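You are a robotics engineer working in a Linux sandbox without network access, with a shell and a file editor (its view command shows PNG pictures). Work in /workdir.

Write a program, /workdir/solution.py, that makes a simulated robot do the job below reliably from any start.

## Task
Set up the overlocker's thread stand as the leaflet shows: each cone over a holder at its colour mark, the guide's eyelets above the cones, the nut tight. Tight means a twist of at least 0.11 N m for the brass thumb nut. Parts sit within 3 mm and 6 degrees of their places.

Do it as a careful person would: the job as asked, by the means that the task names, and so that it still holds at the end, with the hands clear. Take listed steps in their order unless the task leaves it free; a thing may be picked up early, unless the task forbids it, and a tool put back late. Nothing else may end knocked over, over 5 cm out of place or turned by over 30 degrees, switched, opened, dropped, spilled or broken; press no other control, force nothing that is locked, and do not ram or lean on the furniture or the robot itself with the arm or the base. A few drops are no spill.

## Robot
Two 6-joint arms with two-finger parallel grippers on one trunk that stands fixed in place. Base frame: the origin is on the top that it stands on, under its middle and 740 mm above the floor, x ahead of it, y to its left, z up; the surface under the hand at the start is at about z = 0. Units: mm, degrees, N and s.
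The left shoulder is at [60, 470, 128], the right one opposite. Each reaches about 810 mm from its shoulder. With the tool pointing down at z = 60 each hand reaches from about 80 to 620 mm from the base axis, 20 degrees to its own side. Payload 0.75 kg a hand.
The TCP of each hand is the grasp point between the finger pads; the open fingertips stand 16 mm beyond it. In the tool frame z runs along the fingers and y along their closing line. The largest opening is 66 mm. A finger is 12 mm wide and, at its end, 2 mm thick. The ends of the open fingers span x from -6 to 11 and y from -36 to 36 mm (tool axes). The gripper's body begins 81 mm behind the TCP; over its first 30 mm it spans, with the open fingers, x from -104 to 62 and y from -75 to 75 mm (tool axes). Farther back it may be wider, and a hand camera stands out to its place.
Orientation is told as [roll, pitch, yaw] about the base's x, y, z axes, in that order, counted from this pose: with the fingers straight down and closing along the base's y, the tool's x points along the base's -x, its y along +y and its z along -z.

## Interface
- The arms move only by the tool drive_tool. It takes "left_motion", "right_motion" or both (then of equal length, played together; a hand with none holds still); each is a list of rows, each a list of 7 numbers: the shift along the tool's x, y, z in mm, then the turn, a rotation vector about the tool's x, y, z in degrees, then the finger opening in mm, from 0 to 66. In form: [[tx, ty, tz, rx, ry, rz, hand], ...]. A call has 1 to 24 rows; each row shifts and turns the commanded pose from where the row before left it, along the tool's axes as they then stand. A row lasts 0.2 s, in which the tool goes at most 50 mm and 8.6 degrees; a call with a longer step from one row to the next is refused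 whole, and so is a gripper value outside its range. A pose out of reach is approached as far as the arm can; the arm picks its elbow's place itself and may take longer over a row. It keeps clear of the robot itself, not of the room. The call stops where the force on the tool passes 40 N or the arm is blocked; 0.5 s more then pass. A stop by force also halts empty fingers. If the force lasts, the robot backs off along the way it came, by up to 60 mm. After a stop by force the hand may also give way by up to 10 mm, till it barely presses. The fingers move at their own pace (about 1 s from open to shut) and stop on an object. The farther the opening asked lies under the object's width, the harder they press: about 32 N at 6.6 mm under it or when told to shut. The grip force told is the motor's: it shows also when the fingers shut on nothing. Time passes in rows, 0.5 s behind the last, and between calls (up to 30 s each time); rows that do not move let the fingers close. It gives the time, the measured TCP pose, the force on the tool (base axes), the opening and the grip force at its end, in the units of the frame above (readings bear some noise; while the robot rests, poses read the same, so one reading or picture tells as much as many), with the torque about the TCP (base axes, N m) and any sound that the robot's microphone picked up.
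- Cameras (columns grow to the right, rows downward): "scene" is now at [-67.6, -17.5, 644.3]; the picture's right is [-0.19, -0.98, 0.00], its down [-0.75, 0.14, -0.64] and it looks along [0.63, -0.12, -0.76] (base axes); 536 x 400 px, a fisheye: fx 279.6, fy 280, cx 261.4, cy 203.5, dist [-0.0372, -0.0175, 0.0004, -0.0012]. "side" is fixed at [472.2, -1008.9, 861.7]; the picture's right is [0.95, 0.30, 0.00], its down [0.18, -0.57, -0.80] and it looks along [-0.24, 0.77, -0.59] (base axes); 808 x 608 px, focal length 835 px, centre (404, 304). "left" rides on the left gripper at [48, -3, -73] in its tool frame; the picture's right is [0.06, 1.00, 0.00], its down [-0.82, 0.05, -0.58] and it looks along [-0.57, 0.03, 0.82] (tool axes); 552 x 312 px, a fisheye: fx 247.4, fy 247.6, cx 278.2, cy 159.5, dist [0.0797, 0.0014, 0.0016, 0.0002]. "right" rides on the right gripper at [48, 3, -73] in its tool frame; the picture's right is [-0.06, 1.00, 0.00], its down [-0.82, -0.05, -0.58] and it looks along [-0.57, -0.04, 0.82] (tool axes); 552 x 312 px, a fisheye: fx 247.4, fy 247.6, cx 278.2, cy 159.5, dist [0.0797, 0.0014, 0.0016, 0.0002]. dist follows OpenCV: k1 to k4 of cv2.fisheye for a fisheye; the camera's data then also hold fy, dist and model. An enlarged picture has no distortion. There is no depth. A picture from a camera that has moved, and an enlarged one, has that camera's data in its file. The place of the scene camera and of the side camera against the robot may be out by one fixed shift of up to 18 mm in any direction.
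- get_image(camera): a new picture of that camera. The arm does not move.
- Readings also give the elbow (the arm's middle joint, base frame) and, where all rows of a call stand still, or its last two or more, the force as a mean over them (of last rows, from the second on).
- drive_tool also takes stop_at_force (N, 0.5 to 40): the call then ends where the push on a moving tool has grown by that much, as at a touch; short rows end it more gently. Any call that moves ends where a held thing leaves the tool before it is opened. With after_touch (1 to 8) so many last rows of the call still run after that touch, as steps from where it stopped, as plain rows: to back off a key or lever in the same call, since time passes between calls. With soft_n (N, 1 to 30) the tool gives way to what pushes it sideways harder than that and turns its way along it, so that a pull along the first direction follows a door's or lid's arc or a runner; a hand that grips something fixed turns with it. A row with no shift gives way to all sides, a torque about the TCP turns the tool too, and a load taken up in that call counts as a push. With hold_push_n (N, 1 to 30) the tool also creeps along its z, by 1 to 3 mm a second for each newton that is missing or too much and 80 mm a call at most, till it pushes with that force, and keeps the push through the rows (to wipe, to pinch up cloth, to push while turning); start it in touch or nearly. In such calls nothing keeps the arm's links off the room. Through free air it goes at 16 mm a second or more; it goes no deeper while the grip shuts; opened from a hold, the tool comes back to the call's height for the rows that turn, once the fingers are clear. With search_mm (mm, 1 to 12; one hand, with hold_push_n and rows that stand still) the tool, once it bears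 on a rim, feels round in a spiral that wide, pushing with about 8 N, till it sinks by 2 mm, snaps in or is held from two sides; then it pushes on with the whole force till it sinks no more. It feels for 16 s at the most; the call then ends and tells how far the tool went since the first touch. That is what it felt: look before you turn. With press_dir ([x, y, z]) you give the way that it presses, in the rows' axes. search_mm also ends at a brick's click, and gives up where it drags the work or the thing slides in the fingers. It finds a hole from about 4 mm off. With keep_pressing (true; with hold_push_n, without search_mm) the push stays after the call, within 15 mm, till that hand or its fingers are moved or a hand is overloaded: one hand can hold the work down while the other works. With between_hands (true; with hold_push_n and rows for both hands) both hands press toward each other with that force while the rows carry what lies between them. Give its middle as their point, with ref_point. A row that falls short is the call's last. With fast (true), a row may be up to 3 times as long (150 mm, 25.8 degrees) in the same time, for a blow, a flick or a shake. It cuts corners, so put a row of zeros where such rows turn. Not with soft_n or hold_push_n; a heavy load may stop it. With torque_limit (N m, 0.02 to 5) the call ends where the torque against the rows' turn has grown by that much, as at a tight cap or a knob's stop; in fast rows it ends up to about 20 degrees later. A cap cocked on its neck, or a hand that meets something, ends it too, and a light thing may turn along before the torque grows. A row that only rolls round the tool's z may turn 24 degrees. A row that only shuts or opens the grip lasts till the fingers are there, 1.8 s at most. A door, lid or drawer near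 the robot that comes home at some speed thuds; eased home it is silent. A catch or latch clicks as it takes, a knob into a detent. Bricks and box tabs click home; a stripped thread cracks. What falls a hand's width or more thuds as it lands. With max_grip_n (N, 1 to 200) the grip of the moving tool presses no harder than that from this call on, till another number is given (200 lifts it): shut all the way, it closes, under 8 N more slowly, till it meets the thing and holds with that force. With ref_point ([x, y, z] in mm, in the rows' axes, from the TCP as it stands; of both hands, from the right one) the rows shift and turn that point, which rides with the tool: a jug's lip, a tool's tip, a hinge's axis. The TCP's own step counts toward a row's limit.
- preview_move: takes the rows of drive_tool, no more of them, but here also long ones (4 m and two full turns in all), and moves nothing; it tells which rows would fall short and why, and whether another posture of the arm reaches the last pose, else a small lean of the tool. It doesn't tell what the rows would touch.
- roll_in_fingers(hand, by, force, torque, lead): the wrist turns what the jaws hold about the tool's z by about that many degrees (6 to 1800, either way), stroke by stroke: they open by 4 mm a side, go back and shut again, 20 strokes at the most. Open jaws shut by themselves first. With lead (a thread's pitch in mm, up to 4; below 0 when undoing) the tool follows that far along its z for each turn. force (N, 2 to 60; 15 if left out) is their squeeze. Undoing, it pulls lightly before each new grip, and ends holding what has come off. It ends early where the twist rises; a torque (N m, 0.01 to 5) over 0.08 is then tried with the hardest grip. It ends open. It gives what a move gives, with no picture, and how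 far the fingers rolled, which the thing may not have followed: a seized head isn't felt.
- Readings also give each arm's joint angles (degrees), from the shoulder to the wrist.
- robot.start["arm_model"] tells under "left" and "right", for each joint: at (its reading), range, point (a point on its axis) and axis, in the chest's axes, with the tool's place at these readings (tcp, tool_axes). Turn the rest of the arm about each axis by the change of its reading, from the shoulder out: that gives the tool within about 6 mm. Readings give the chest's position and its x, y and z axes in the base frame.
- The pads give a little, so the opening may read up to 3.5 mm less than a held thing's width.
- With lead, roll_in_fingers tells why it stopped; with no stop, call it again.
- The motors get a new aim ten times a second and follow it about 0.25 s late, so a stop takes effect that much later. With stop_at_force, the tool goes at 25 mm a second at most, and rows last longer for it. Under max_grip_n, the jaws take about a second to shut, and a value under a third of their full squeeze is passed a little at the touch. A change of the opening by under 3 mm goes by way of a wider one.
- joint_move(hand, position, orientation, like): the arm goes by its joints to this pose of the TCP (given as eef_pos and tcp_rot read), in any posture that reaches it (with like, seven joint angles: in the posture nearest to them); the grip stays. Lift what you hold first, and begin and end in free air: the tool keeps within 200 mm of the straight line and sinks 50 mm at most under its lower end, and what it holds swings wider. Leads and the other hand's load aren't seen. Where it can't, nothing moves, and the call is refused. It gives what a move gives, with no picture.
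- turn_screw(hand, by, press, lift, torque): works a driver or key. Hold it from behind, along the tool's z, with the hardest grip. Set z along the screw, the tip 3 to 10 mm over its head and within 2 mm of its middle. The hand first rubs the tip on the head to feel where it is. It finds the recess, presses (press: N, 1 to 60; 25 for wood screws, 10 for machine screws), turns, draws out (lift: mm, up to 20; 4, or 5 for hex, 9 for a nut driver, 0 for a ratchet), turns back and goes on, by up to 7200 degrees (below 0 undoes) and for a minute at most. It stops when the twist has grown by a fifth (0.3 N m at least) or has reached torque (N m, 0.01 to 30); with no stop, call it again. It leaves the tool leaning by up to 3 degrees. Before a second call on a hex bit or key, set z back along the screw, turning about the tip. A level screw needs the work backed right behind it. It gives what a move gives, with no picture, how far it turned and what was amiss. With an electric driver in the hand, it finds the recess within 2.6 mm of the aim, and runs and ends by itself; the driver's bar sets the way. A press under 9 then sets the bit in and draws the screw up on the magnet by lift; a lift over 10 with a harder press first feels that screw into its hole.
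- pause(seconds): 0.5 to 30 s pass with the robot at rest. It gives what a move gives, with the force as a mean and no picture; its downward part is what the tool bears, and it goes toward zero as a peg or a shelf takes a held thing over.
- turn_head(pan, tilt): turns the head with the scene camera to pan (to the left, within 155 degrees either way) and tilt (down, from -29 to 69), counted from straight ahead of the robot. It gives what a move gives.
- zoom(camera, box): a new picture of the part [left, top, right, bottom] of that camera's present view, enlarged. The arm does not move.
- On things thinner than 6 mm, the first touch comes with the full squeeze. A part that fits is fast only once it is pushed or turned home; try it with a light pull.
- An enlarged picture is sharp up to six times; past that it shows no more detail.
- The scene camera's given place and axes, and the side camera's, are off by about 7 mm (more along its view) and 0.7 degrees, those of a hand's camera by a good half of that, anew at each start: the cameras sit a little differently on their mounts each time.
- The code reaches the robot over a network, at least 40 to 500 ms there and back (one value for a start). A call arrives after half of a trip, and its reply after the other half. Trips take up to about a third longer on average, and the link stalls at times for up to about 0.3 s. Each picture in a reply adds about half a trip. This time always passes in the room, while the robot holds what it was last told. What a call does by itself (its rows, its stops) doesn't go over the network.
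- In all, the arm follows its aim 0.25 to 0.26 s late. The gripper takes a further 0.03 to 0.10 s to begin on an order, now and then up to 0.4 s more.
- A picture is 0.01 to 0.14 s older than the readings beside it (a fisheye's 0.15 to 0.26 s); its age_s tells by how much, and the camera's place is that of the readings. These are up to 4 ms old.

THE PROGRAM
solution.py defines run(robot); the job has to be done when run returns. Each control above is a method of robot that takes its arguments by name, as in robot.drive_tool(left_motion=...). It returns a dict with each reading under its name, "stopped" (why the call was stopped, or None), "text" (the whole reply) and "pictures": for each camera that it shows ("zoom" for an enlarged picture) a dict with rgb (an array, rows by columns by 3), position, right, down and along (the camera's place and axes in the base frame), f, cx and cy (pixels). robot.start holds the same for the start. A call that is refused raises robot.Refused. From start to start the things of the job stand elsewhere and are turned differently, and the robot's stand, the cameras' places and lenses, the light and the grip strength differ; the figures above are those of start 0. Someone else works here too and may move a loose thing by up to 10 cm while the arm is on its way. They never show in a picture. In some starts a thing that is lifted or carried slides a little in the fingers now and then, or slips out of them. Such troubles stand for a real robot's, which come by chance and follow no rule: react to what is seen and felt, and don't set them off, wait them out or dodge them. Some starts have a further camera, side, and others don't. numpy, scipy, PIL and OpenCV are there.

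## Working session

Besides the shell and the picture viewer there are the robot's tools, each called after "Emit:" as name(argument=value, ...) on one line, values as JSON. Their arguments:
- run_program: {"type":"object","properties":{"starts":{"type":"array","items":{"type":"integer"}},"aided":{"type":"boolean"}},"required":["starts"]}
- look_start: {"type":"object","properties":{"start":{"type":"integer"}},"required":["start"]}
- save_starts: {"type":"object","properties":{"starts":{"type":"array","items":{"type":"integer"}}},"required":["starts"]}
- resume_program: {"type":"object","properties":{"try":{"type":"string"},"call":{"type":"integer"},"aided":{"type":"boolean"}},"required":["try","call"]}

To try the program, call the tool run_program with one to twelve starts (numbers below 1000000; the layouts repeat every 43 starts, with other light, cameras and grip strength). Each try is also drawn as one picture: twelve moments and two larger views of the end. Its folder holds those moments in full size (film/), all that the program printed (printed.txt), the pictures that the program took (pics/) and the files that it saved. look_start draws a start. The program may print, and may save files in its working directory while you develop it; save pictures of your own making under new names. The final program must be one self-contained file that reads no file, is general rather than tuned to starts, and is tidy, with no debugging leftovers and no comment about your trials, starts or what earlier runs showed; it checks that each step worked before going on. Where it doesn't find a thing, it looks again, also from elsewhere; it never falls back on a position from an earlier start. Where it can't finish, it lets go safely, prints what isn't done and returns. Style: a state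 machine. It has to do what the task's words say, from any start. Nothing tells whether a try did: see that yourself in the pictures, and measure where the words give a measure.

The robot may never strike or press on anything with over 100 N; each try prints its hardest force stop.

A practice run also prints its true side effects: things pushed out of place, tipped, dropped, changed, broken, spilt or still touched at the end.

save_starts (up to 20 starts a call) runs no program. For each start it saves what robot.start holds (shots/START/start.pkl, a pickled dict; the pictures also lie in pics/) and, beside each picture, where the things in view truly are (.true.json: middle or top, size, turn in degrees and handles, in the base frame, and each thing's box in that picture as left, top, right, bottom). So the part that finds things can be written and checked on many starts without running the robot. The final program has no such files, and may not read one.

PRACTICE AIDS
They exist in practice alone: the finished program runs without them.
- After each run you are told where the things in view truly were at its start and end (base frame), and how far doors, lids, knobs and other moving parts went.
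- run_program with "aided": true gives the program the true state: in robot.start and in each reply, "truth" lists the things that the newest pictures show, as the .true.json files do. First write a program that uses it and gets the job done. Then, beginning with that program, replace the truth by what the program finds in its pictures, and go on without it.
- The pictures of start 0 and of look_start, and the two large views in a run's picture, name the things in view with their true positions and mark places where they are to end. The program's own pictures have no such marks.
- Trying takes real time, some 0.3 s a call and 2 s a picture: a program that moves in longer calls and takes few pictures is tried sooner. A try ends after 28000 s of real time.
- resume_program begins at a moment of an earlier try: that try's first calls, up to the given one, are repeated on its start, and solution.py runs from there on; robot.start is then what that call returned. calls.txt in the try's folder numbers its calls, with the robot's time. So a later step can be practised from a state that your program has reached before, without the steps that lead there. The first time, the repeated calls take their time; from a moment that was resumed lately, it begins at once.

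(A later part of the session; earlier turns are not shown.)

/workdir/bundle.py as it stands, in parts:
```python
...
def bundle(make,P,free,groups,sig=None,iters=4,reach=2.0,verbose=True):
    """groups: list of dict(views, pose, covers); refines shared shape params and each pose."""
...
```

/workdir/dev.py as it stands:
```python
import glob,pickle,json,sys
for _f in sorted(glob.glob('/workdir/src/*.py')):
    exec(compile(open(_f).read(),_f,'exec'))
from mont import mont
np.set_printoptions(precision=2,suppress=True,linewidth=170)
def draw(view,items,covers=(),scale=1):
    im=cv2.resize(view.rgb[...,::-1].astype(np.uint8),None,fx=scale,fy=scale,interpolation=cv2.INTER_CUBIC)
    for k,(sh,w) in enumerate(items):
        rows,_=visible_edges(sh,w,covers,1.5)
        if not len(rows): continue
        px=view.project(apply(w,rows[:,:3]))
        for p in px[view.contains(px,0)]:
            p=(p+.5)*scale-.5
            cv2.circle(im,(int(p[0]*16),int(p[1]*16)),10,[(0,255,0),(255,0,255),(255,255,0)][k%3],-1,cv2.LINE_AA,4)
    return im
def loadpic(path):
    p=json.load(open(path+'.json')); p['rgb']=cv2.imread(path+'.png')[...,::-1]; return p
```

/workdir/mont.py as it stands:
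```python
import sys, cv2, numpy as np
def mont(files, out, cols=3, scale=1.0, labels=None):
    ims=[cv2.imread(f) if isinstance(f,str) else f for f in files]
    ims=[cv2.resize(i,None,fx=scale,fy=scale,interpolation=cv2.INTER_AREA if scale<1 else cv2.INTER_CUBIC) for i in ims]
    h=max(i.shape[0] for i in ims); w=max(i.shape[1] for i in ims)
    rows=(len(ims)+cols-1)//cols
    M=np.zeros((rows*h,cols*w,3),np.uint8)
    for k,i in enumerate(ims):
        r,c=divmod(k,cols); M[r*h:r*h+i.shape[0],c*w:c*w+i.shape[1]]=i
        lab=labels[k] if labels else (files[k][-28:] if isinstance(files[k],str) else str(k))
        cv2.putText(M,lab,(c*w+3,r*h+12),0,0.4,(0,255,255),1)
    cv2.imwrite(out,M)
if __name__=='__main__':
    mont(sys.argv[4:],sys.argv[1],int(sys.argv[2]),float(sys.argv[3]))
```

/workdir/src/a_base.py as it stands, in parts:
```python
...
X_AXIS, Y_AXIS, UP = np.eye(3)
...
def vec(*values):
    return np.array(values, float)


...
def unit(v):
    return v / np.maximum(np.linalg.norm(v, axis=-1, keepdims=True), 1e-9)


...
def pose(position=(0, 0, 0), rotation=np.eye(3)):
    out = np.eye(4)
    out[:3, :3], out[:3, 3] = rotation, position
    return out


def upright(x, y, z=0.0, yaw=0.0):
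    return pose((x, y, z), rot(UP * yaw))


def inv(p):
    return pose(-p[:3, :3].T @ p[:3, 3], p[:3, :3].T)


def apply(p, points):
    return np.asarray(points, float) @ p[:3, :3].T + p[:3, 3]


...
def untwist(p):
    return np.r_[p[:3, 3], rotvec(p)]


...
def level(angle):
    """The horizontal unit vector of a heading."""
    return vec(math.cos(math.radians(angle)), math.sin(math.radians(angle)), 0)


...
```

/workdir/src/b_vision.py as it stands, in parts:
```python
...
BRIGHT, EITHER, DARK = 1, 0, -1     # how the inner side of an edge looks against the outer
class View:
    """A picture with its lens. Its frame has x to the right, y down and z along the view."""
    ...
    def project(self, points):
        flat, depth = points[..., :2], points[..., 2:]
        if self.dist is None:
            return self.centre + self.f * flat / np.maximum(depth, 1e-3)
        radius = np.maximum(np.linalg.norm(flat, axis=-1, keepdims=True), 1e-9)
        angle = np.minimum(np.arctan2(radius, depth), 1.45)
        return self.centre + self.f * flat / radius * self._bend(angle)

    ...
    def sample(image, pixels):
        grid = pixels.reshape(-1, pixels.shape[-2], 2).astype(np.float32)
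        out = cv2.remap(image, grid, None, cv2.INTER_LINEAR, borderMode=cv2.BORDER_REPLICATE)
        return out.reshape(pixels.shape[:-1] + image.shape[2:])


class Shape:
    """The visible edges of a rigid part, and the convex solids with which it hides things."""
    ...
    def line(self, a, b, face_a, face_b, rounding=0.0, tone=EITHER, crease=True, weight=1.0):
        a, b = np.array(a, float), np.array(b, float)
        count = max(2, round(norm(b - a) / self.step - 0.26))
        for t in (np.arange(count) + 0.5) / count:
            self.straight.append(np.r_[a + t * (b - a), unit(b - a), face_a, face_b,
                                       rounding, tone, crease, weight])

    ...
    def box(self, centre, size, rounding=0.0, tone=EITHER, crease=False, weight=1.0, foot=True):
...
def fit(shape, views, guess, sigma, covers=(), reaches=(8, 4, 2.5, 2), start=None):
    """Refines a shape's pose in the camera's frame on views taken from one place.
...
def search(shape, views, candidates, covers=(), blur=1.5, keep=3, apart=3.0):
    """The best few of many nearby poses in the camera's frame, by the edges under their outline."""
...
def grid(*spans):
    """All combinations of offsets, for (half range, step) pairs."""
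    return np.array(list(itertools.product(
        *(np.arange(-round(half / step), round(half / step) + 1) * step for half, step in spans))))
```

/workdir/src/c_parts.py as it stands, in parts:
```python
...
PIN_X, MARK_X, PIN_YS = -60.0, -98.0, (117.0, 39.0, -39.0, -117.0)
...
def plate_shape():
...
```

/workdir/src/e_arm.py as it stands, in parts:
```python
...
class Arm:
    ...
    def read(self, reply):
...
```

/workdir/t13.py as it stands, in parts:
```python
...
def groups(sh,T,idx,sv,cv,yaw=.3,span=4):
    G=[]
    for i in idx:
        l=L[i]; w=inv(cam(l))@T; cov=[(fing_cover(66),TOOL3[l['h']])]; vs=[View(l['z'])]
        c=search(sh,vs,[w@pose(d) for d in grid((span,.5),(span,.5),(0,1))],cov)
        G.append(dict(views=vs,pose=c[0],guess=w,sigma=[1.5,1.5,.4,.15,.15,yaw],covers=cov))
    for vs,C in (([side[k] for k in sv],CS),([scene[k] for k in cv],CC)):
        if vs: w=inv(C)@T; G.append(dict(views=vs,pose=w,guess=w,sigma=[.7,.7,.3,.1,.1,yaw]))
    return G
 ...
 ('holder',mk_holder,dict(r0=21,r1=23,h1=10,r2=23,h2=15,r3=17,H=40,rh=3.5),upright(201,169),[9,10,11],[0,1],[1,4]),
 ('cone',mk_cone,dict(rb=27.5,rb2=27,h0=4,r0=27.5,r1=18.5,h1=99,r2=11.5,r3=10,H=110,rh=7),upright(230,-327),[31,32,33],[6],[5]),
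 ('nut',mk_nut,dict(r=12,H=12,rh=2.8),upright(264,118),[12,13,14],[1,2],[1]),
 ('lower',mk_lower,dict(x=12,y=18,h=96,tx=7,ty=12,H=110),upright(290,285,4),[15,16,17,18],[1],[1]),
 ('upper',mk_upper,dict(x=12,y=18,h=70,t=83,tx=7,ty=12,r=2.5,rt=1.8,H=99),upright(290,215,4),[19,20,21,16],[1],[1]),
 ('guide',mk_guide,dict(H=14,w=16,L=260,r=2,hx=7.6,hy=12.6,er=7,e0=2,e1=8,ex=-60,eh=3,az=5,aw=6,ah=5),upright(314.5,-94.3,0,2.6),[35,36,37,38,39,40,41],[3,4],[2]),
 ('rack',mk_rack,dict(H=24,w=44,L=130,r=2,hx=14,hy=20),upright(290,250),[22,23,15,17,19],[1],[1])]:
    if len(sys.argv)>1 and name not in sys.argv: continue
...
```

Emit:
run_program(starts=[4,12,13,19,26,28], aided=true)

```text
start 4: the program ran to its end; ended at 21 s after 20 calls; force stops 0; side effects: none; picture: runs/010_start4/film.png
truly, at the start (base frame, mm): white cone holder middle [144.0, 35.0, 20.0], turned 17.0 degrees; white cone holder middle [248.0, 172.0, 20.0], turned 102.0 degrees; white cone holder middle [317.0, 218.0, 20.0], turned -84.0 degrees; white cone holder middle [176.0, 261.0, 20.0], turned 51.0 degrees; yellow thread cone middle [401.0, -502.0, 55.0], turned 100.0 degrees; teal thread cone middle [83.0, -279.0, 55.0], turned -15.0 degrees; black thread cone middle [188.0, -397.0, 55.0], turned -64.0 degrees; red thread cone middle [257.0, -313.0, 55.0], turned 92.0 degrees; silver lower mast middle [440.0, 235.0, 59.0], turned -90.0 degrees; black upper mast middle [440.0, 165.0, 53.0], turned -90.0 degrees; grey thread guide middle [456.0, -125.0, 7.0], turned -106.0 degrees; brass thumb nut middle [414.0, 100.0, 6.0], turned -70.0 degrees; leaflet middle [663.0, -90.0, 133.0], turned -89.0 degrees
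truly, at the end (base frame, mm): white cone holder middle [144.0, 35.0, 20.0], turned 17.0 degrees; white cone holder middle [248.0, 172.0, 20.0], turned 102.0 degrees; white cone holder middle [317.0, 218.0, 20.0], turned -84.0 degrees; white cone holder middle [176.0, 261.0, 20.0], turned 51.0 degrees; yellow thread cone middle [401.0, -502.0, 55.0], turned 100.0 degrees; teal thread cone middle [83.0, -279.0, 55.0], turned -15.0 degrees; black thread cone middle [188.0, -397.0, 55.0], turned -64.0 degrees; red thread cone middle [257.0, -313.0, 55.0], turned 92.0 degrees; silver lower mast middle [440.0, 235.0, 59.0], turned -90.0 degrees; black upper mast middle [440.0, 165.0, 53.0], turned -90.0 degrees; grey thread guide middle [456.0, -125.0, 7.0], turned -106.0 degrees; brass thumb nut middle [414.0, 100.0, 6.0], turned -70.0 degrees
left [51.29 14.28 68.2   0.04 98.19 51.24] [51.29 14.28 68.2   0.04 98.19 51.24]
6.0 [ 0.2   1.45 -0.09  0.16 -0.2  -0.06] [-1.15 -0.7   0.6   0.1   0.1   0.2 ] None
right [ 49.92   6.59  72.92   0.07 100.95  49.69] [ 49.92   6.59  72.92   0.07 100.95  49.69]
15.0 [ 0.31  1.31  0.16 -0.04  0.08  0.35] [-0.1   0.54  1.3   0.1   0.2   0.1 ] None

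start 12: the program ran to its end; ended at 22 s after 20 calls; force stops 0; side effects: none; picture: runs/010_start12/film.png
truly, at the start (base frame, mm): white cone holder middle [218.0, 81.0, 20.0], turned -142.0 degrees; white cone holder middle [222.0, 243.0, 20.0], turned -148.0 degrees; white cone holder middle [296.0, 91.0, 20.0], turned 3.0 degrees; white cone holder middle [333.0, 247.0, 20.0], turned -48.0 degrees; yellow thread cone middle [499.0, -539.0, 55.0], turned 42.0 degrees; teal thread cone middle [217.0, -360.0, 55.0], turned 55.0 degrees; black thread cone middle [202.0, -509.0, 55.0], turned -110.0 degrees; red thread cone middle [378.0, -431.0, 55.0], turned 118.0 degrees; silver lower mast middle [440.0, 185.0, 59.0], turned -90.0 degrees; black upper mast middle [440.0, 115.0, 53.0], turned -90.0 degrees; grey thread guide middle [449.0, -220.0, 7.0], turned -82.0 degrees; brass thumb nut middle [512.0, 65.0, 6.0], turned -43.0 degrees; leaflet middle [633.0, -241.0, 133.0], turned -87.0 degrees
truly, at the end (base frame, mm): white cone holder middle [218.0, 81.0, 20.0], turned -142.0 degrees; white cone holder middle [222.0, 243.0, 20.0], turned -148.0 degrees; white cone holder middle [296.0, 91.0, 20.0], turned 3.0 degrees; white cone holder middle [333.0, 247.0, 20.0], turned -48.0 degrees; yellow thread cone middle [499.0, -539.0, 55.0], turned 42.0 degrees; teal thread cone middle [217.0, -360.0, 55.0], turned 55.0 degrees; black thread cone middle [202.0, -509.0, 55.0], turned -110.0 degrees; red thread cone middle [378.0, -431.0, 55.0], turned 118.0 degrees; silver lower mast middle [440.0, 185.0, 59.0], turned -90.0 degrees; black upper mast middle [440.0, 115.0, 53.0], turned -90.0 degrees; grey thread guide middle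 [449.0, -220.0, 7.0], turned -82.0 degrees; brass thumb nut middle [512.0, 65.0, 6.0], turned -43.0 degrees
left [51.9  17.61 63.44  0.03 99.48 51.86] [51.9  17.61 63.44  0.03 99.48 51.86]
6.2 [ 0.22  1.33 -0.01 -0.06 -0.07  0.06] [-0.17 -0.47  0.5  -0.    0.2   0.1 ] None
right [ 50.02   7.41  70.74   0.03 102.53  49.77] [ 50.02   7.41  70.74   0.03 102.53  49.77]
15.2 [ 0.17  1.37 -0.14  0.04  0.42  0.32] [-0.02  0.6  -0.   -0.1   0.3   0.2 ] None

start 13: the program ran to its end; ended at 20 s after 20 calls; force stops 0; side effects: none; picture: runs/010_start13/film.png
truly, at the start (base frame, mm): white cone holder middle [120.0, 9.0, 20.0], turned 93.0 degrees; white cone holder middle [190.0, 108.0, 20.0], turned -2.0 degrees; white cone holder middle [355.0, 37.0, 20.0], turned -22.0 degrees; white cone holder middle [269.0, 202.0, 20.0], turned -115.0 degrees; yellow thread cone middle [434.0, -452.0, 55.0], turned -49.0 degrees; teal thread cone middle [167.0, -271.0, 55.0], turned 170.0 degrees; black thread cone middle [215.0, -308.0, 55.0], turned -48.0 degrees; red thread cone middle [343.0, -368.0, 55.0], turned 96.0 degrees; silver lower mast middle [440.0, 185.0, 59.0], turned -90.0 degrees; black upper mast middle [440.0, 115.0, 53.0], turned -90.0 degrees; grey thread guide middle [460.0, -180.0, 7.0], turned -86.0 degrees; brass thumb nut middle [474.0, -5.0, 6.0], turned -127.0 degrees; leaflet middle [634.0, -160.0, 133.0], turned -86.0 degrees
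truly, at the end (base frame, mm): white cone holder middle [120.0, 9.0, 20.0], turned 93.0 degrees; white cone holder middle [190.0, 108.0, 20.0], turned -2.0 degrees; white cone holder middle [355.0, 37.0, 20.0], turned -22.0 degrees; white cone holder middle [269.0, 202.0, 20.0], turned -115.0 degrees; yellow thread cone middle [434.0, -452.0, 55.0], turned -49.0 degrees; teal thread cone middle [167.0, -271.0, 55.0], turned 170.0 degrees; black thread cone middle [215.0, -308.0, 55.0], turned -48.0 degrees; red thread cone middle [343.0, -368.0, 55.0], turned 96.0 degrees; silver lower mast middle [440.0, 185.0, 59.0], turned -90.0 degrees; black upper mast middle [440.0, 115.0, 53.0], turned -90.0 degrees; grey thread guide middle [460.0, -180.0, 7.0], turned -86.0 degrees; brass thumb nut middle [474.0, -5.0, 6.0], turned -127.0 degrees
left [ 52.92  23.54  54.52   0.01 102.82  52.88] [ 52.92  23.54  54.52   0.01 102.82  52.88]
6.4 [ 0.49  1.57 -0.28 -0.16 -0.04  0.53] [-1.44 -1.37  0.2  -0.1   0.2  -0.1 ] None
right [ 49.22  -0.08  80.32  -0.   100.28  49.07] [ 49.22  -0.08  80.32  -0.   100.28  49.07]
14.7 [ 0.21  1.44  0.2  -0.04  0.01 -0.15] [-0.49  0.08  2.1   0.1   0.3  -0.3 ] None

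start 19: the program ran to its end; ended at 23 s after 20 calls; force stops 0; side effects: none; picture: runs/010_start19/film.png
truly, at the start (base frame, mm): white cone holder middle [218.0, 300.0, 20.0], turned -69.0 degrees; white cone holder middle [229.0, 455.0, 20.0], turned -157.0 degrees; white cone holder middle [354.0, 365.0, 20.0], turned 91.0 degrees; white cone holder middle [355.0, 456.0, 20.0], turned -144.0 degrees; yellow thread cone middle [305.0, -352.0, 55.0], turned -141.0 degrees; teal thread cone middle [155.0, -111.0, 55.0], turned 179.0 degrees; black thread cone middle [163.0, -330.0, 55.0], turned -123.0 degrees; red thread cone middle [304.0, -237.0, 55.0], turned -123.0 degrees; silver lower mast middle [440.0, 385.0, 59.0], turned -90.0 degrees; black upper mast middle [440.0, 315.0, 53.0], turned -90.0 degrees; grey thread guide middle [426.0, -16.0, 7.0], turned -94.0 degrees; brass thumb nut middle [292.0, 320.0, 6.0], turned -152.0 degrees
truly, at the end (base frame, mm): white cone holder middle [218.0, 300.0, 20.0], turned -69.0 degrees; white cone holder middle [229.0, 455.0, 20.0], turned -157.0 degrees; white cone holder middle [354.0, 365.0, 20.0], turned 91.0 degrees; white cone holder middle [355.0, 456.0, 20.0], turned -144.0 degrees; yellow thread cone middle [305.0, -352.0, 55.0], turned -141.0 degrees; teal thread cone middle [155.0, -111.0, 55.0], turned 179.0 degrees; black thread cone middle [163.0, -330.0, 55.0], turned -123.0 degrees; red thread cone middle [304.0, -237.0, 55.0], turned -123.0 degrees; silver lower mast middle [440.0, 385.0, 59.0], turned -90.0 degrees; black upper mast middle [440.0, 315.0, 53.0], turned -90.0 degrees; grey thread guide middle [426.0, -16.0, 7.0], turned -94.0 degrees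; brass thumb nut middle [292.0, 320.0, 6.0], turned -152.0 degrees
left [ 23.78 -15.51  83.01  -0.1  113.03  23.49] [ 23.78 -15.51  83.01  -0.1  113.03  23.49]
4.7 [-0.24  1.34  0.1  -0.06  0.02 -0.3 ] [-1.    1.65  2.   -0.    0.3   0.  ] None
right [ 0.1  -3.87 99.1  -0.1  85.42 -0.13] [ 0.1  -3.87 99.1  -0.1  85.42 -0.13]
13.3 [ 0.31  1.27 -0.24 -0.06 -0.07  0.03] [-0.78  0.88 -1.   -0.   -0.1  -0.1 ] None

start 26: the program crashed; ended at 8 s after 6 calls; force stops 0; side effects: none; picture: runs/010_start26/film.png
truly, at the start (base frame, mm): white cone holder middle [138.0, 238.0, 20.0], turned 176.0 degrees; white cone holder middle [211.0, 375.0, 20.0], turned -57.0 degrees; white cone holder middle [364.0, 158.0, 20.0], turned 10.0 degrees; white cone holder middle [220.0, 214.0, 20.0], turned -176.0 degrees; yellow thread cone middle [389.0, -421.0, 55.0], turned 145.0 degrees; teal thread cone middle [73.0, -102.0, 55.0], turned -135.0 degrees; black thread cone middle [1.0, -294.0, 55.0], turned 133.0 degrees; red thread cone middle [369.0, -323.0, 55.0], turned 92.0 degrees; silver lower mast middle [340.0, 335.0, 59.0], turned -90.0 degrees; black upper mast middle [340.0, 265.0, 53.0], turned -90.0 degrees; grey thread guide middle [340.0, -119.0, 7.0], turned -90.0 degrees; brass thumb nut middle [396.0, 60.0, 6.0], turned -48.0 degrees; leaflet middle [541.0, 19.0, 133.0], turned -86.0 degrees
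truly, at the end (base frame, mm): white cone holder middle [138.0, 238.0, 20.0], turned 176.0 degrees; white cone holder middle [211.0, 375.0, 20.0], turned -57.0 degrees; white cone holder middle [364.0, 158.0, 20.0], turned 10.0 degrees; white cone holder middle [220.0, 214.0, 20.0], turned -176.0 degrees; yellow thread cone middle [389.0, -421.0, 55.0], turned 145.0 degrees; teal thread cone middle [73.0, -102.0, 55.0], turned -135.0 degrees; black thread cone middle [1.0, -294.0, 55.0], turned 133.0 degrees; red thread cone middle [369.0, -323.0, 55.0], turned 92.0 degrees; silver lower mast middle [340.0, 335.0, 59.0], turned -90.0 degrees; black upper mast middle [340.0, 265.0, 53.0], turned -90.0 degrees; grey thread guide middle [340.0, -119.0, 7.0], turned -90.0 degrees; brass thumb nut middle [396.0, 60.0, 6.0], turned -48.0 degrees; leaflet middle [541.0, 19.0, 133.0], turned -86.0 degrees
left [ 12.74  -5.99  83.75  -0.15 102.93  12.66] [ 12.74  -5.99  83.75  -0.15 102.93  12.66]
4.6 [ 0.01  1.43 -0.2  -0.06  0.22 -0.05] [-1.04  0.51  0.   -0.    0.1   0.  ] None
right [ 63.15  39.54  26.93   0.08 114.37  62.94] [ 63.15  39.54  26.93   0.08 114.37  62.94]
Traceback (most recent call last):
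  File "solution.py", line 739, in run
    a.sync(shifted(a.tool,UP*20)); a.move(a.parking()); print(a.reply['time'],a.q-a.aim,untwist(inv(a.parking())@a.tool),a.reply['stopped'])
    ~~~~~~^^^^^^^^^^^^^^^^^^^^^^^
  File "solution.py", line 721, in sync
    self.aim = self.solve(tool, self.q) - self.sag(self.q)
               ~~~~~~~~~~~~~~~~~~~~~~~~~^~~~~~~~~~~~~~~~~~
TypeError: unsupported operand type(s) for -: 'NoneType' and 'float'

start 28: the program ran to its end; ended at 20 s after 21 calls; force stops 0; side effects: none; picture: runs/010_start28/film.png
truly, at the start (base frame, mm): white cone holder middle [192.0, 236.0, 20.0], turned 7.0 degrees; white cone holder middle [199.0, 407.0, 20.0], turned 46.0 degrees; white cone holder middle [363.0, 242.0, 20.0], turned 127.0 degrees; white cone holder middle [329.0, 340.0, 20.0], turned 73.0 degrees; yellow thread cone middle [287.0, -352.0, 55.0], turned 102.0 degrees; teal thread cone middle [105.0, -82.0, 55.0], turned 86.0 degrees; black thread cone middle [66.0, -292.0, 55.0], turned -49.0 degrees; red thread cone middle [338.0, -271.0, 55.0], turned 2.0 degrees; silver lower mast middle [440.0, 335.0, 59.0], turned -90.0 degrees; black upper mast middle [440.0, 265.0, 53.0], turned -90.0 degrees; grey thread guide middle [449.0, -56.0, 7.0], turned 107.0 degrees; brass thumb nut middle [476.0, 145.0, 6.0], turned -111.0 degrees; leaflet middle [657.0, -49.0, 133.0], turned -89.0 degrees
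truly, at the end (base frame, mm): white cone holder middle [192.0, 236.0, 20.0], turned 7.0 degrees; white cone holder middle [199.0, 407.0, 20.0], turned 46.0 degrees; white cone holder middle [363.0, 242.0, 20.0], turned 127.0 degrees; white cone holder middle [329.0, 340.0, 20.0], turned 73.0 degrees; yellow thread cone middle [287.0, -352.0, 55.0], turned 102.0 degrees; teal thread cone middle [105.0, -82.0, 55.0], turned 86.0 degrees; black thread cone middle [66.0, -292.0, 55.0], turned -49.0 degrees; red thread cone middle [338.0, -271.0, 55.0], turned 2.0 degrees; silver lower mast middle [440.0, 335.0, 59.0], turned -90.0 degrees; black upper mast middle [440.0, 265.0, 53.0], turned -90.0 degrees; grey thread guide middle [449.0, -56.0, 7.0], turned 107.0 degrees; brass thumb nut middle [476.0, 145.0, 6.0], turned -111.0 degrees
left [ 27.26 -10.61  98.56  -0.02  92.45  27.21] [ 27.26 -10.61  98.56  -0.02  92.45  27.21]
4.5 [-0.05  1.4   0.08 -0.06  0.07 -0.31] [-0.57  0.77  1.3  -0.    0.2   0.2 ] None
right [ 62.83  35.77  33.56   0.08 111.27  62.71] [ 62.83  35.77  33.56   0.08 111.27  62.71]
15.2 [ 0.13  1.44  0.11  0.04 -0.09 -0.02] [-0.11  0.4   1.6  -0.1   0.4  -0.1 ] None
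```

```bash
cd /workdir; ls runs; python3 - <<'E'
from dev import *
L=pickle.load(open(glob.glob('runs/*_start12/log.pkl')[0],'rb'))
mont([p['rgb'][...,::-1].copy() for p in L['tiles']+[L['raw']]+[f['z'] for f in L['fing']]],'v/a.png',4,.72)
E
```

```text
003_start3
004_start3
005_start3
006_start3
007_start1
007_start5
008_start1
009_start0
010_start12
010_start13
010_start19
010_start26
010_start28
010_start4
```

View /workdir/v/a.png

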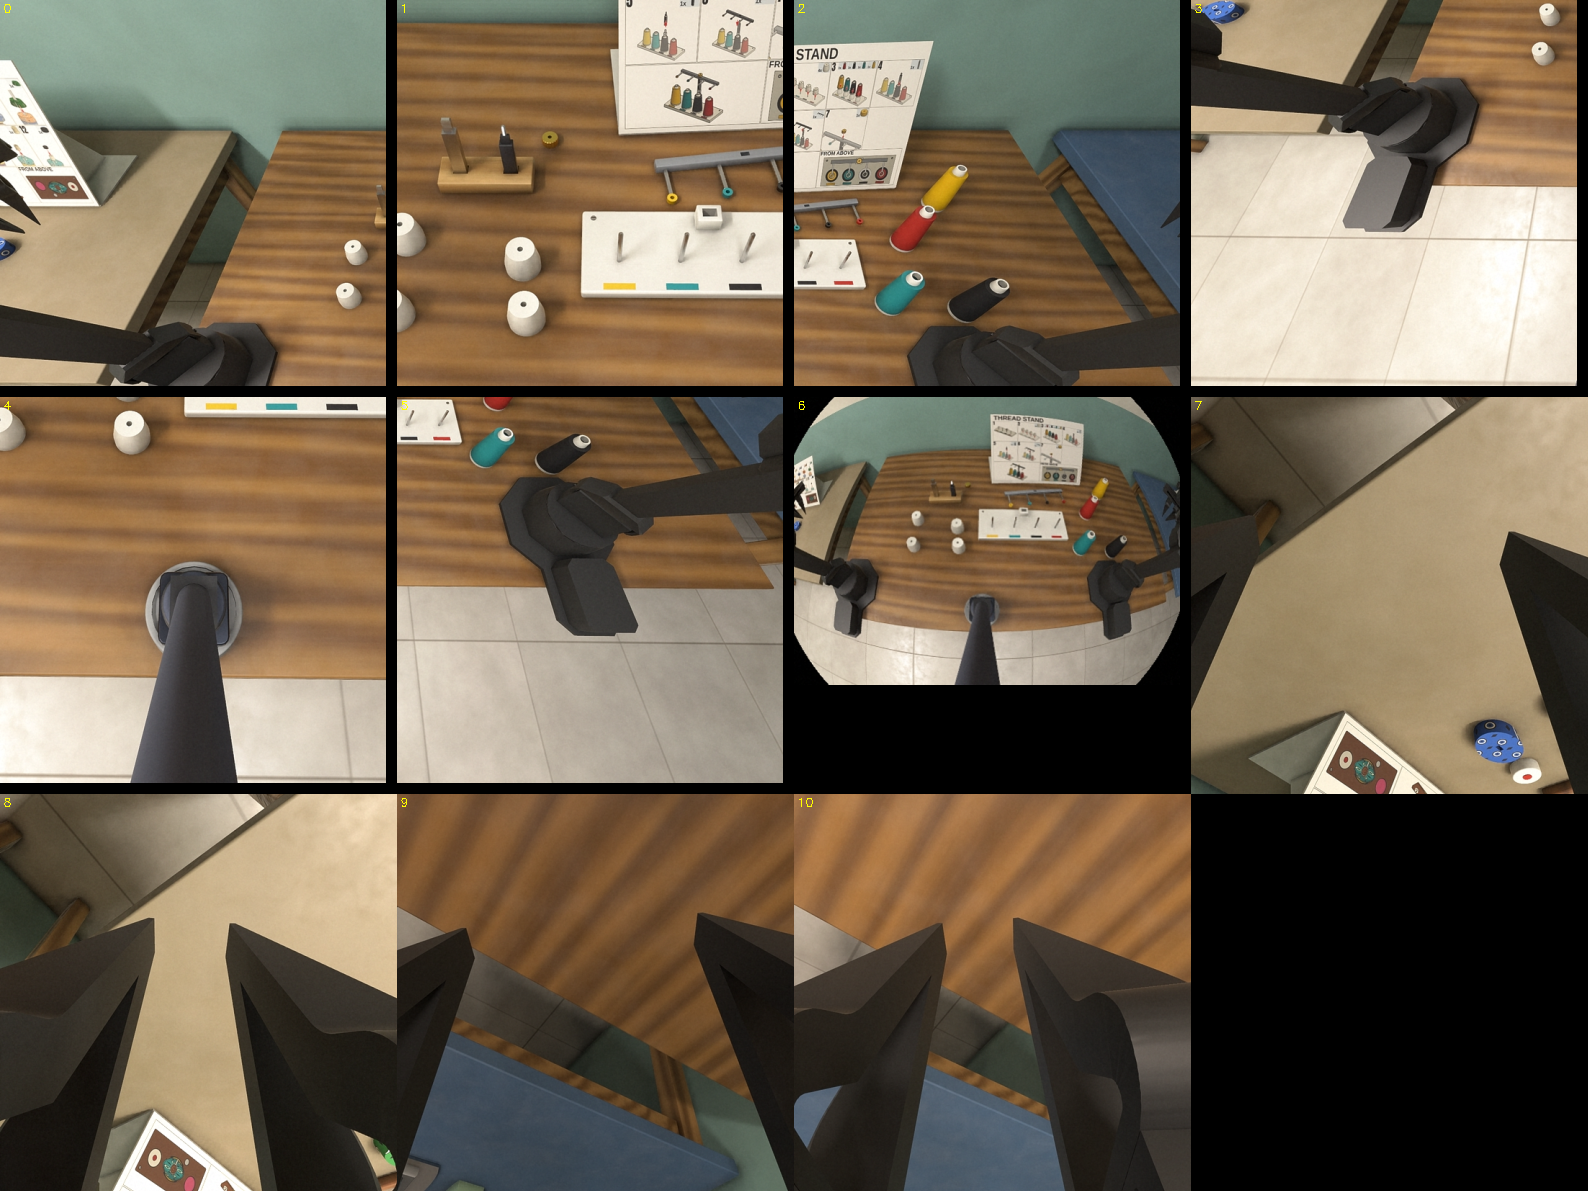

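```bash
cd /workdir && cat > truth.py <<'E'
from dev import *
def things(i):
    th={}
    for f in glob.glob(f'/workdir/shots/{i}/pics/*.true.json'):
        for t in json.load(open(f))['things']: th[(t['name'],tuple(t['centre']))]=t
    return list(th.values())
def socket(i):
    m=[t for t in things(i) if 'lower' in t['name']]
    return vec(m[0]['centre'][0]-85,m[0]['centre'][1]-335)
E
cat > t20.py <<'E'
from truth import *
sh=plate_shape(); S={}
for i in range(30):
    v=View(pickle.load(open(f'shots/{i}/start.pkl','rb'))['pictures']['scene']); W=upright(*socket(i)); w=inv(v.pose)@W
    c=search(sh,[v],[inv(v.pose)@upright(*(socket(i)+d)) for d in grid((30,2),(30,2))],blur=1,keep=3)
    f=max((fit(sh,[v],w,[20,20,10,1,1,1],reaches=(3,2,1.5),start=k) for k in c),key=lambda f:f.support)
    B=f.pose@inv(W); soft=cv2.GaussianBlur(v.rgb,(0,0),.6)
    col=lambda P:np.median(v.sample(soft,v.project(apply(B,np.array(P,float)))[None])[0],0)
    white=col(apply(W,[(x,y,16) for x in(-80,-25) for y in (-140,-80,0,80,140)]))
    print(i,round(f.support,2),(inv(B)[:3,3]-v.pose[:3,3]).round(),white,end=' | ' if i%2==0 else '\n')
    def add(n,P):
        c=np.log((col(P)+12)/(white+12)); S.setdefault(n,[]).append([c.max(),c[0]-c[1],c[1]-c[2]])
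    for y,n in zip(PIN_YS,'yellow teal black red'.split()): add('mark '+n,apply(W,[(-98,y+d,16) for d in(-10,0,10)]))
    for k in range(3): add('table',apply(W,[(-160+k*9,k*70,0)]))
    add('rack',apply(W,[(85+x,300+y,24) for x in(-15,15) for y in(-15,0,15)]))
    add('rackside',apply(W,[(85-24,300+y,12) for y in(-15,0,15)]))
    for t in things(i):
        c=vec(*t['centre']); n=t['name']
        if 'guide' in n: c=c+29.5*level(t['yaw']+90); add(n,[c+7*UP+d*level(t['yaw']) for d in(-100,-60,-20,20,60,100)])
        elif 'nut' in n: add(n,[c+6*UP+6*level(a) for a in range(0,360,60)])
        elif 'leaf' in n: add(n,[c+d*Y_AXIS for d in (-190,-100,0,100,190)])
        else: add(n,[c+d*UP for d in(-8,0,8)])
for n,a in S.items(): print(n.ljust(20),np.percentile(a,10,0),np.median(a,0),np.percentile(a,90,0))
E
python3 t20.py
```

```text
0 0.99 [-17.   7. -11.] [209.57 195.74 177.84] | 1 0.88 [ -1.   5. -16.] [209.94 189.07 160.51]
2 0.92 [-1.  6. -8.] [214.98 212.86 198.  ] | 3 1.0 [ 1.  1. -7.] [204.66 206.56 193.02]
4 0.91 [ -2.  -5. -13.] [193.83 188.76 171.19] | 5 0.99 [ 0. -5. -2.] [203.44 193.66 178.24]
6 1.0 [  9.  12. -19.] [208.07 195.56 172.73] | 7 0.99 [-16.  -1.   6.] [241.   232.53 212.24]
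8 1.0 [ -2.  -7. -10.] [204.51 199.15 183.54] | 9 0.99 [ -1.   3. -18.] [218.1  211.44 193.41]
10 0.99 [-13.   4.  -9.] [226.49 214.9  193.21] | 11 0.96 [-18.   5.   0.] [243.85 230.11 203.8 ]
12 1.0 [ -8.   2. -16.] [215.33 207.23 190.03] | 13 0.94 [-4. -2. -6.] [249.28 231.35 197.12]
14 0.9 [  2.   1. -14.] [196.66 190.77 171.11] | 15 0.94 [  3.   2. -22.] [179.67 169.95 142.53]
16 0.95 [-8.  1. -9.] [206.89 202.96 187.44] | 17 0.93 [ -4.   5. -10.] [199.97 203.74 195.84]
18 0.95 [-4. -2. -5.] [253.3  231.71 198.51] | 19 0.93 [-8. -6. -3.] [229.96 217.81 191.78]
20 1.0 [-4. -3.  9.] [220.62 220.27 209.1 ] | 21 0.99 [  1.   1. -13.] [210.37 204.06 183.26]
22 0.92 [-8.  2. -7.] [214.83 205.53 185.79] | 23 0.93 [-10.   2.  -3.] [227.09 221.7  202.21]
24 0.95 [-8.  0. -6.] [185.88 169.65 145.26] | 25 0.94 [-14.  -3.   7.] [217.96 207.35 182.42]
26 0.99 [-8.  9. -4.] [214.34 203.1  183.44] | 27 1.0 [ -7.  -7. -10.] [232.18 228.73 208.02]
28 0.96 [-10.  -3.   4.] [205.62 197.24 180.23] | 29 0.96 [  1.   3. -10.] [204.91 205.61 200.28]
mark yellow          [-0.05  0.13  0.57] [-0.01  0.15  0.7 ] [0.01 0.16 0.76]
mark teal            [-0.43 -0.56 -0.05] [-0.39 -0.51 -0.05] [-0.33 -0.41 -0.03]
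mark black           [-1.25 -0.01 -0.02] [-1.11  0.01  0.01] [-0.94  0.05  0.05]
mark red             [-0.3   0.54  0.03] [-0.27  0.65  0.06] [-0.23  0.74  0.1 ]
table                [-0.56  0.24  0.25] [-0.47  0.26  0.33] [-0.38  0.27  0.36]
rack                 [-0.38  0.19  0.32] [-0.33  0.2   0.34] [-0.3   0.2   0.36]
rackside             [-0.63  0.22  0.38] [-0.57  0.24  0.39] [-0.51  0.25  0.41]
white cone holder    [-0.02 -0.02 -0.02] [ 0.08 -0.   -0.01] [0.13 0.01 0.  ]
yellow thread cone   [-0.43  0.2   1.22] [-0.28  0.23  1.59] [-0.16  0.25  1.69]
teal thread cone     [-0.61 -0.93 -0.07] [-0.48 -0.86 -0.06] [-0.35 -0.59 -0.04]
black thread cone    [-1.7   0.01 -0.05] [-1.6   0.02 -0.04] [-1.48  0.04 -0.02]
red thread cone      [-0.52  1.05  0.08] [-0.43  1.07  0.1 ] [-0.37  1.11  0.11]
silver lower mast    [-0.74  0.19  0.24] [-0.69  0.22  0.3 ] [-0.65  0.24  0.35]
black upper mast     [-1.47  0.04 -0.03] [-1.42  0.08 -0.01] [-1.37  0.1   0.02]
grey thread guide    [-0.54 -0.02 -0.05] [-0.47 -0.01 -0.05] [-0.43 -0.   -0.04]
brass thumb nut      [-0.5   0.15  0.61] [-0.35  0.18  0.64] [-0.25  0.2   0.66]
leaflet              [-1.3  -0.   -0.04] [-0.59  0.01  0.  ] [-0.03  0.02  0.01]
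```

```bash
cd /workdir && cat > t21.py <<'E'
from truth import *
for s in (12,0,13,4,28):
    L=pickle.load(open(glob.glob(f'runs/0[01][09]_start{s}/log.pkl')[0],'rb')); vs=[View(p) for p in L['tiles']]; v=View(L['raw']); W=upright(*socket(s)); sh=plate_shape()
    c=search(sh,[v],[inv(v.pose)@upright(*(socket(s)+d)) for d in grid((30,2),(30,2))],blur=1,keep=1)
    f=fit(sh,vs,inv(v.pose)@W,[20,20,10,1,1,1],start=c[0]); B=f.pose@inv(W)
    from bundle import bundle
    def mk(P):
        s=Shape(5); n=unit(vec(-P['h'],0,P['d']))
        a,b,c,d=vec(P['x'],P['w'],P['z']),vec(P['x'],-P['w'],P['z']),vec(P['x']+P['d'],-P['w'],P['h']),vec(P['x']+P['d'],P['w'],P['h'])
        for p,q,o in((a,b,-UP),(b,c,-Y_AXIS),(c,d,UP),(d,a,Y_AXIS)): s.line(p,q,n,n+1e-3*o,0,BRIGHT)
        return s
    t=[t for t in things(s) if 'leaf' in t['name']][0]; T=B@upright(*t['centre'][:2],0,t['yaw']+90)
    P=dict(x=-96,w=210,z=1,h=265,d=130)
    for r in (25,12,5,3): P=bundle(mk,P,['x','w','d'],[dict(views=vs+[v],pose=T,guess=T,sigma=[.5]*3+[.1,.1,.4])],reach=r,verbose=r==3)
    print(f.support,untwist(inv(B)@inv(v.pose)))
    def mkr(P):
        s=Shape(2); s.box((0,0,P['H']/2),(P['w'],P['L'],P['H']),P['r'],EITHER,crease=True); s.box((0,35,60),(12,18,100),weight=0); s.box((0,-35,50),(12,18,90),weight=0); return s
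cv2.imwrite('v/a.png',draw(v,[(mk(P),T)],scale=2))
E
python3 t21.py; python3 - <<'E'
import re
s=open('/workdir/t13.py').read()
s=s.replace("sigma=[1.5,1.5,.4,.15,.15,yaw]","sigma=[2.5,2.5,.4,.15,.15,yaw]").replace("sigma=[.7,.7,.3,.1,.1,yaw]","sigma=[2,2,.3,.1,.1,yaw]")
s=s.replace("dict(H=24,w=44,L=130,r=2,hx=14,hy=20)","dict(H=24,w=49,L=130,r=2,hx=16,hy=21)").replace("r0=27.5,r1=18.5,h1=99,r2=11.5","r0=27.9,r1=20,h1=97.5,r2=11.5").replace("x=12,y=18,h=96,tx=7","x=12,y=18,h=91,tx=6")
open('/workdir/t13.py','w').write(s)
E
python3 t13.py cone nut lower upper rack
```

```text
support,spread [0.97 0.25] 1
x=-92.68(0.66)  w=210.70(0.34)  d=147.75(0.70)
0.9926937599523219 [ -4.81   0.26 -13.25   0.27  -0.09   0.56]
support,spread [1.   0.25] 1
x=-93.37(0.69)  w=210.23(0.27)  d=145.65(0.78)
0.995397168827631 [-14.63   1.91  -7.62  -0.15   0.7   -0.2 ]
support,spread [1.   0.24] 1
x=-92.67(0.66)  w=210.86(0.30)  d=148.14(0.72)
0.9668890431901717 [-2.13  3.47 -5.28  0.17  0.39  0.48]
support,spread [1.   0.24] 1
x=-91.99(0.69)  w=210.85(0.27)  d=147.57(0.80)
0.9905307221578397 [ 5.16 -6.87 -9.65 -0.19  0.04 -0.1 ]
support,spread [1.   0.18] 1
x=-92.40(0.69)  w=211.27(0.23)  d=149.63(0.84)
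0.9960426191914193 [-1.66  0.12  3.26  0.22 -0.52 -0.  ]
cone
support,spread [0.98 0.29] 5
rb=29.27(0.08)  rb2=27.00(1.83)  h0=6.45(0.21)  r0=29.27(0.04)  r1=21.02(0.03)  h1=97.61(0.20)  r2=13.04(0.03)  r3=11.05(0.03)  H=109.73(0.19)  rh=7.87(0.03)
nut
support,spread [0.76 0.58] 5
r=11.61(0.03)  H=10.55(0.11)  rh=2.74(0.07)
lower
support,spread [0.94 0.24] 6
x=12.05(0.04)  y=18.09(0.06)  h=89.98(0.40)  tx=6.03(0.05)  ty=12.04(0.06)  H=108.64(0.38)
upper
support,spread [0.76 0.45] 6
x=11.62(0.06)  y=17.01(0.07)  h=70.40(0.50)  t=83.18(0.49)  tx=6.03(0.09)  ty=11.97(0.09)  r=2.40(0.03)  rt=1.64(0.37)  H=99.13(0.56)
rack
support,spread [0.93 0.26] 7
H=21.40(0.18)  w=50.06(0.09)  L=130.27(0.15)  r=2.20(0.19)  hx=14.77(0.09)  hy=20.89(0.12)
```

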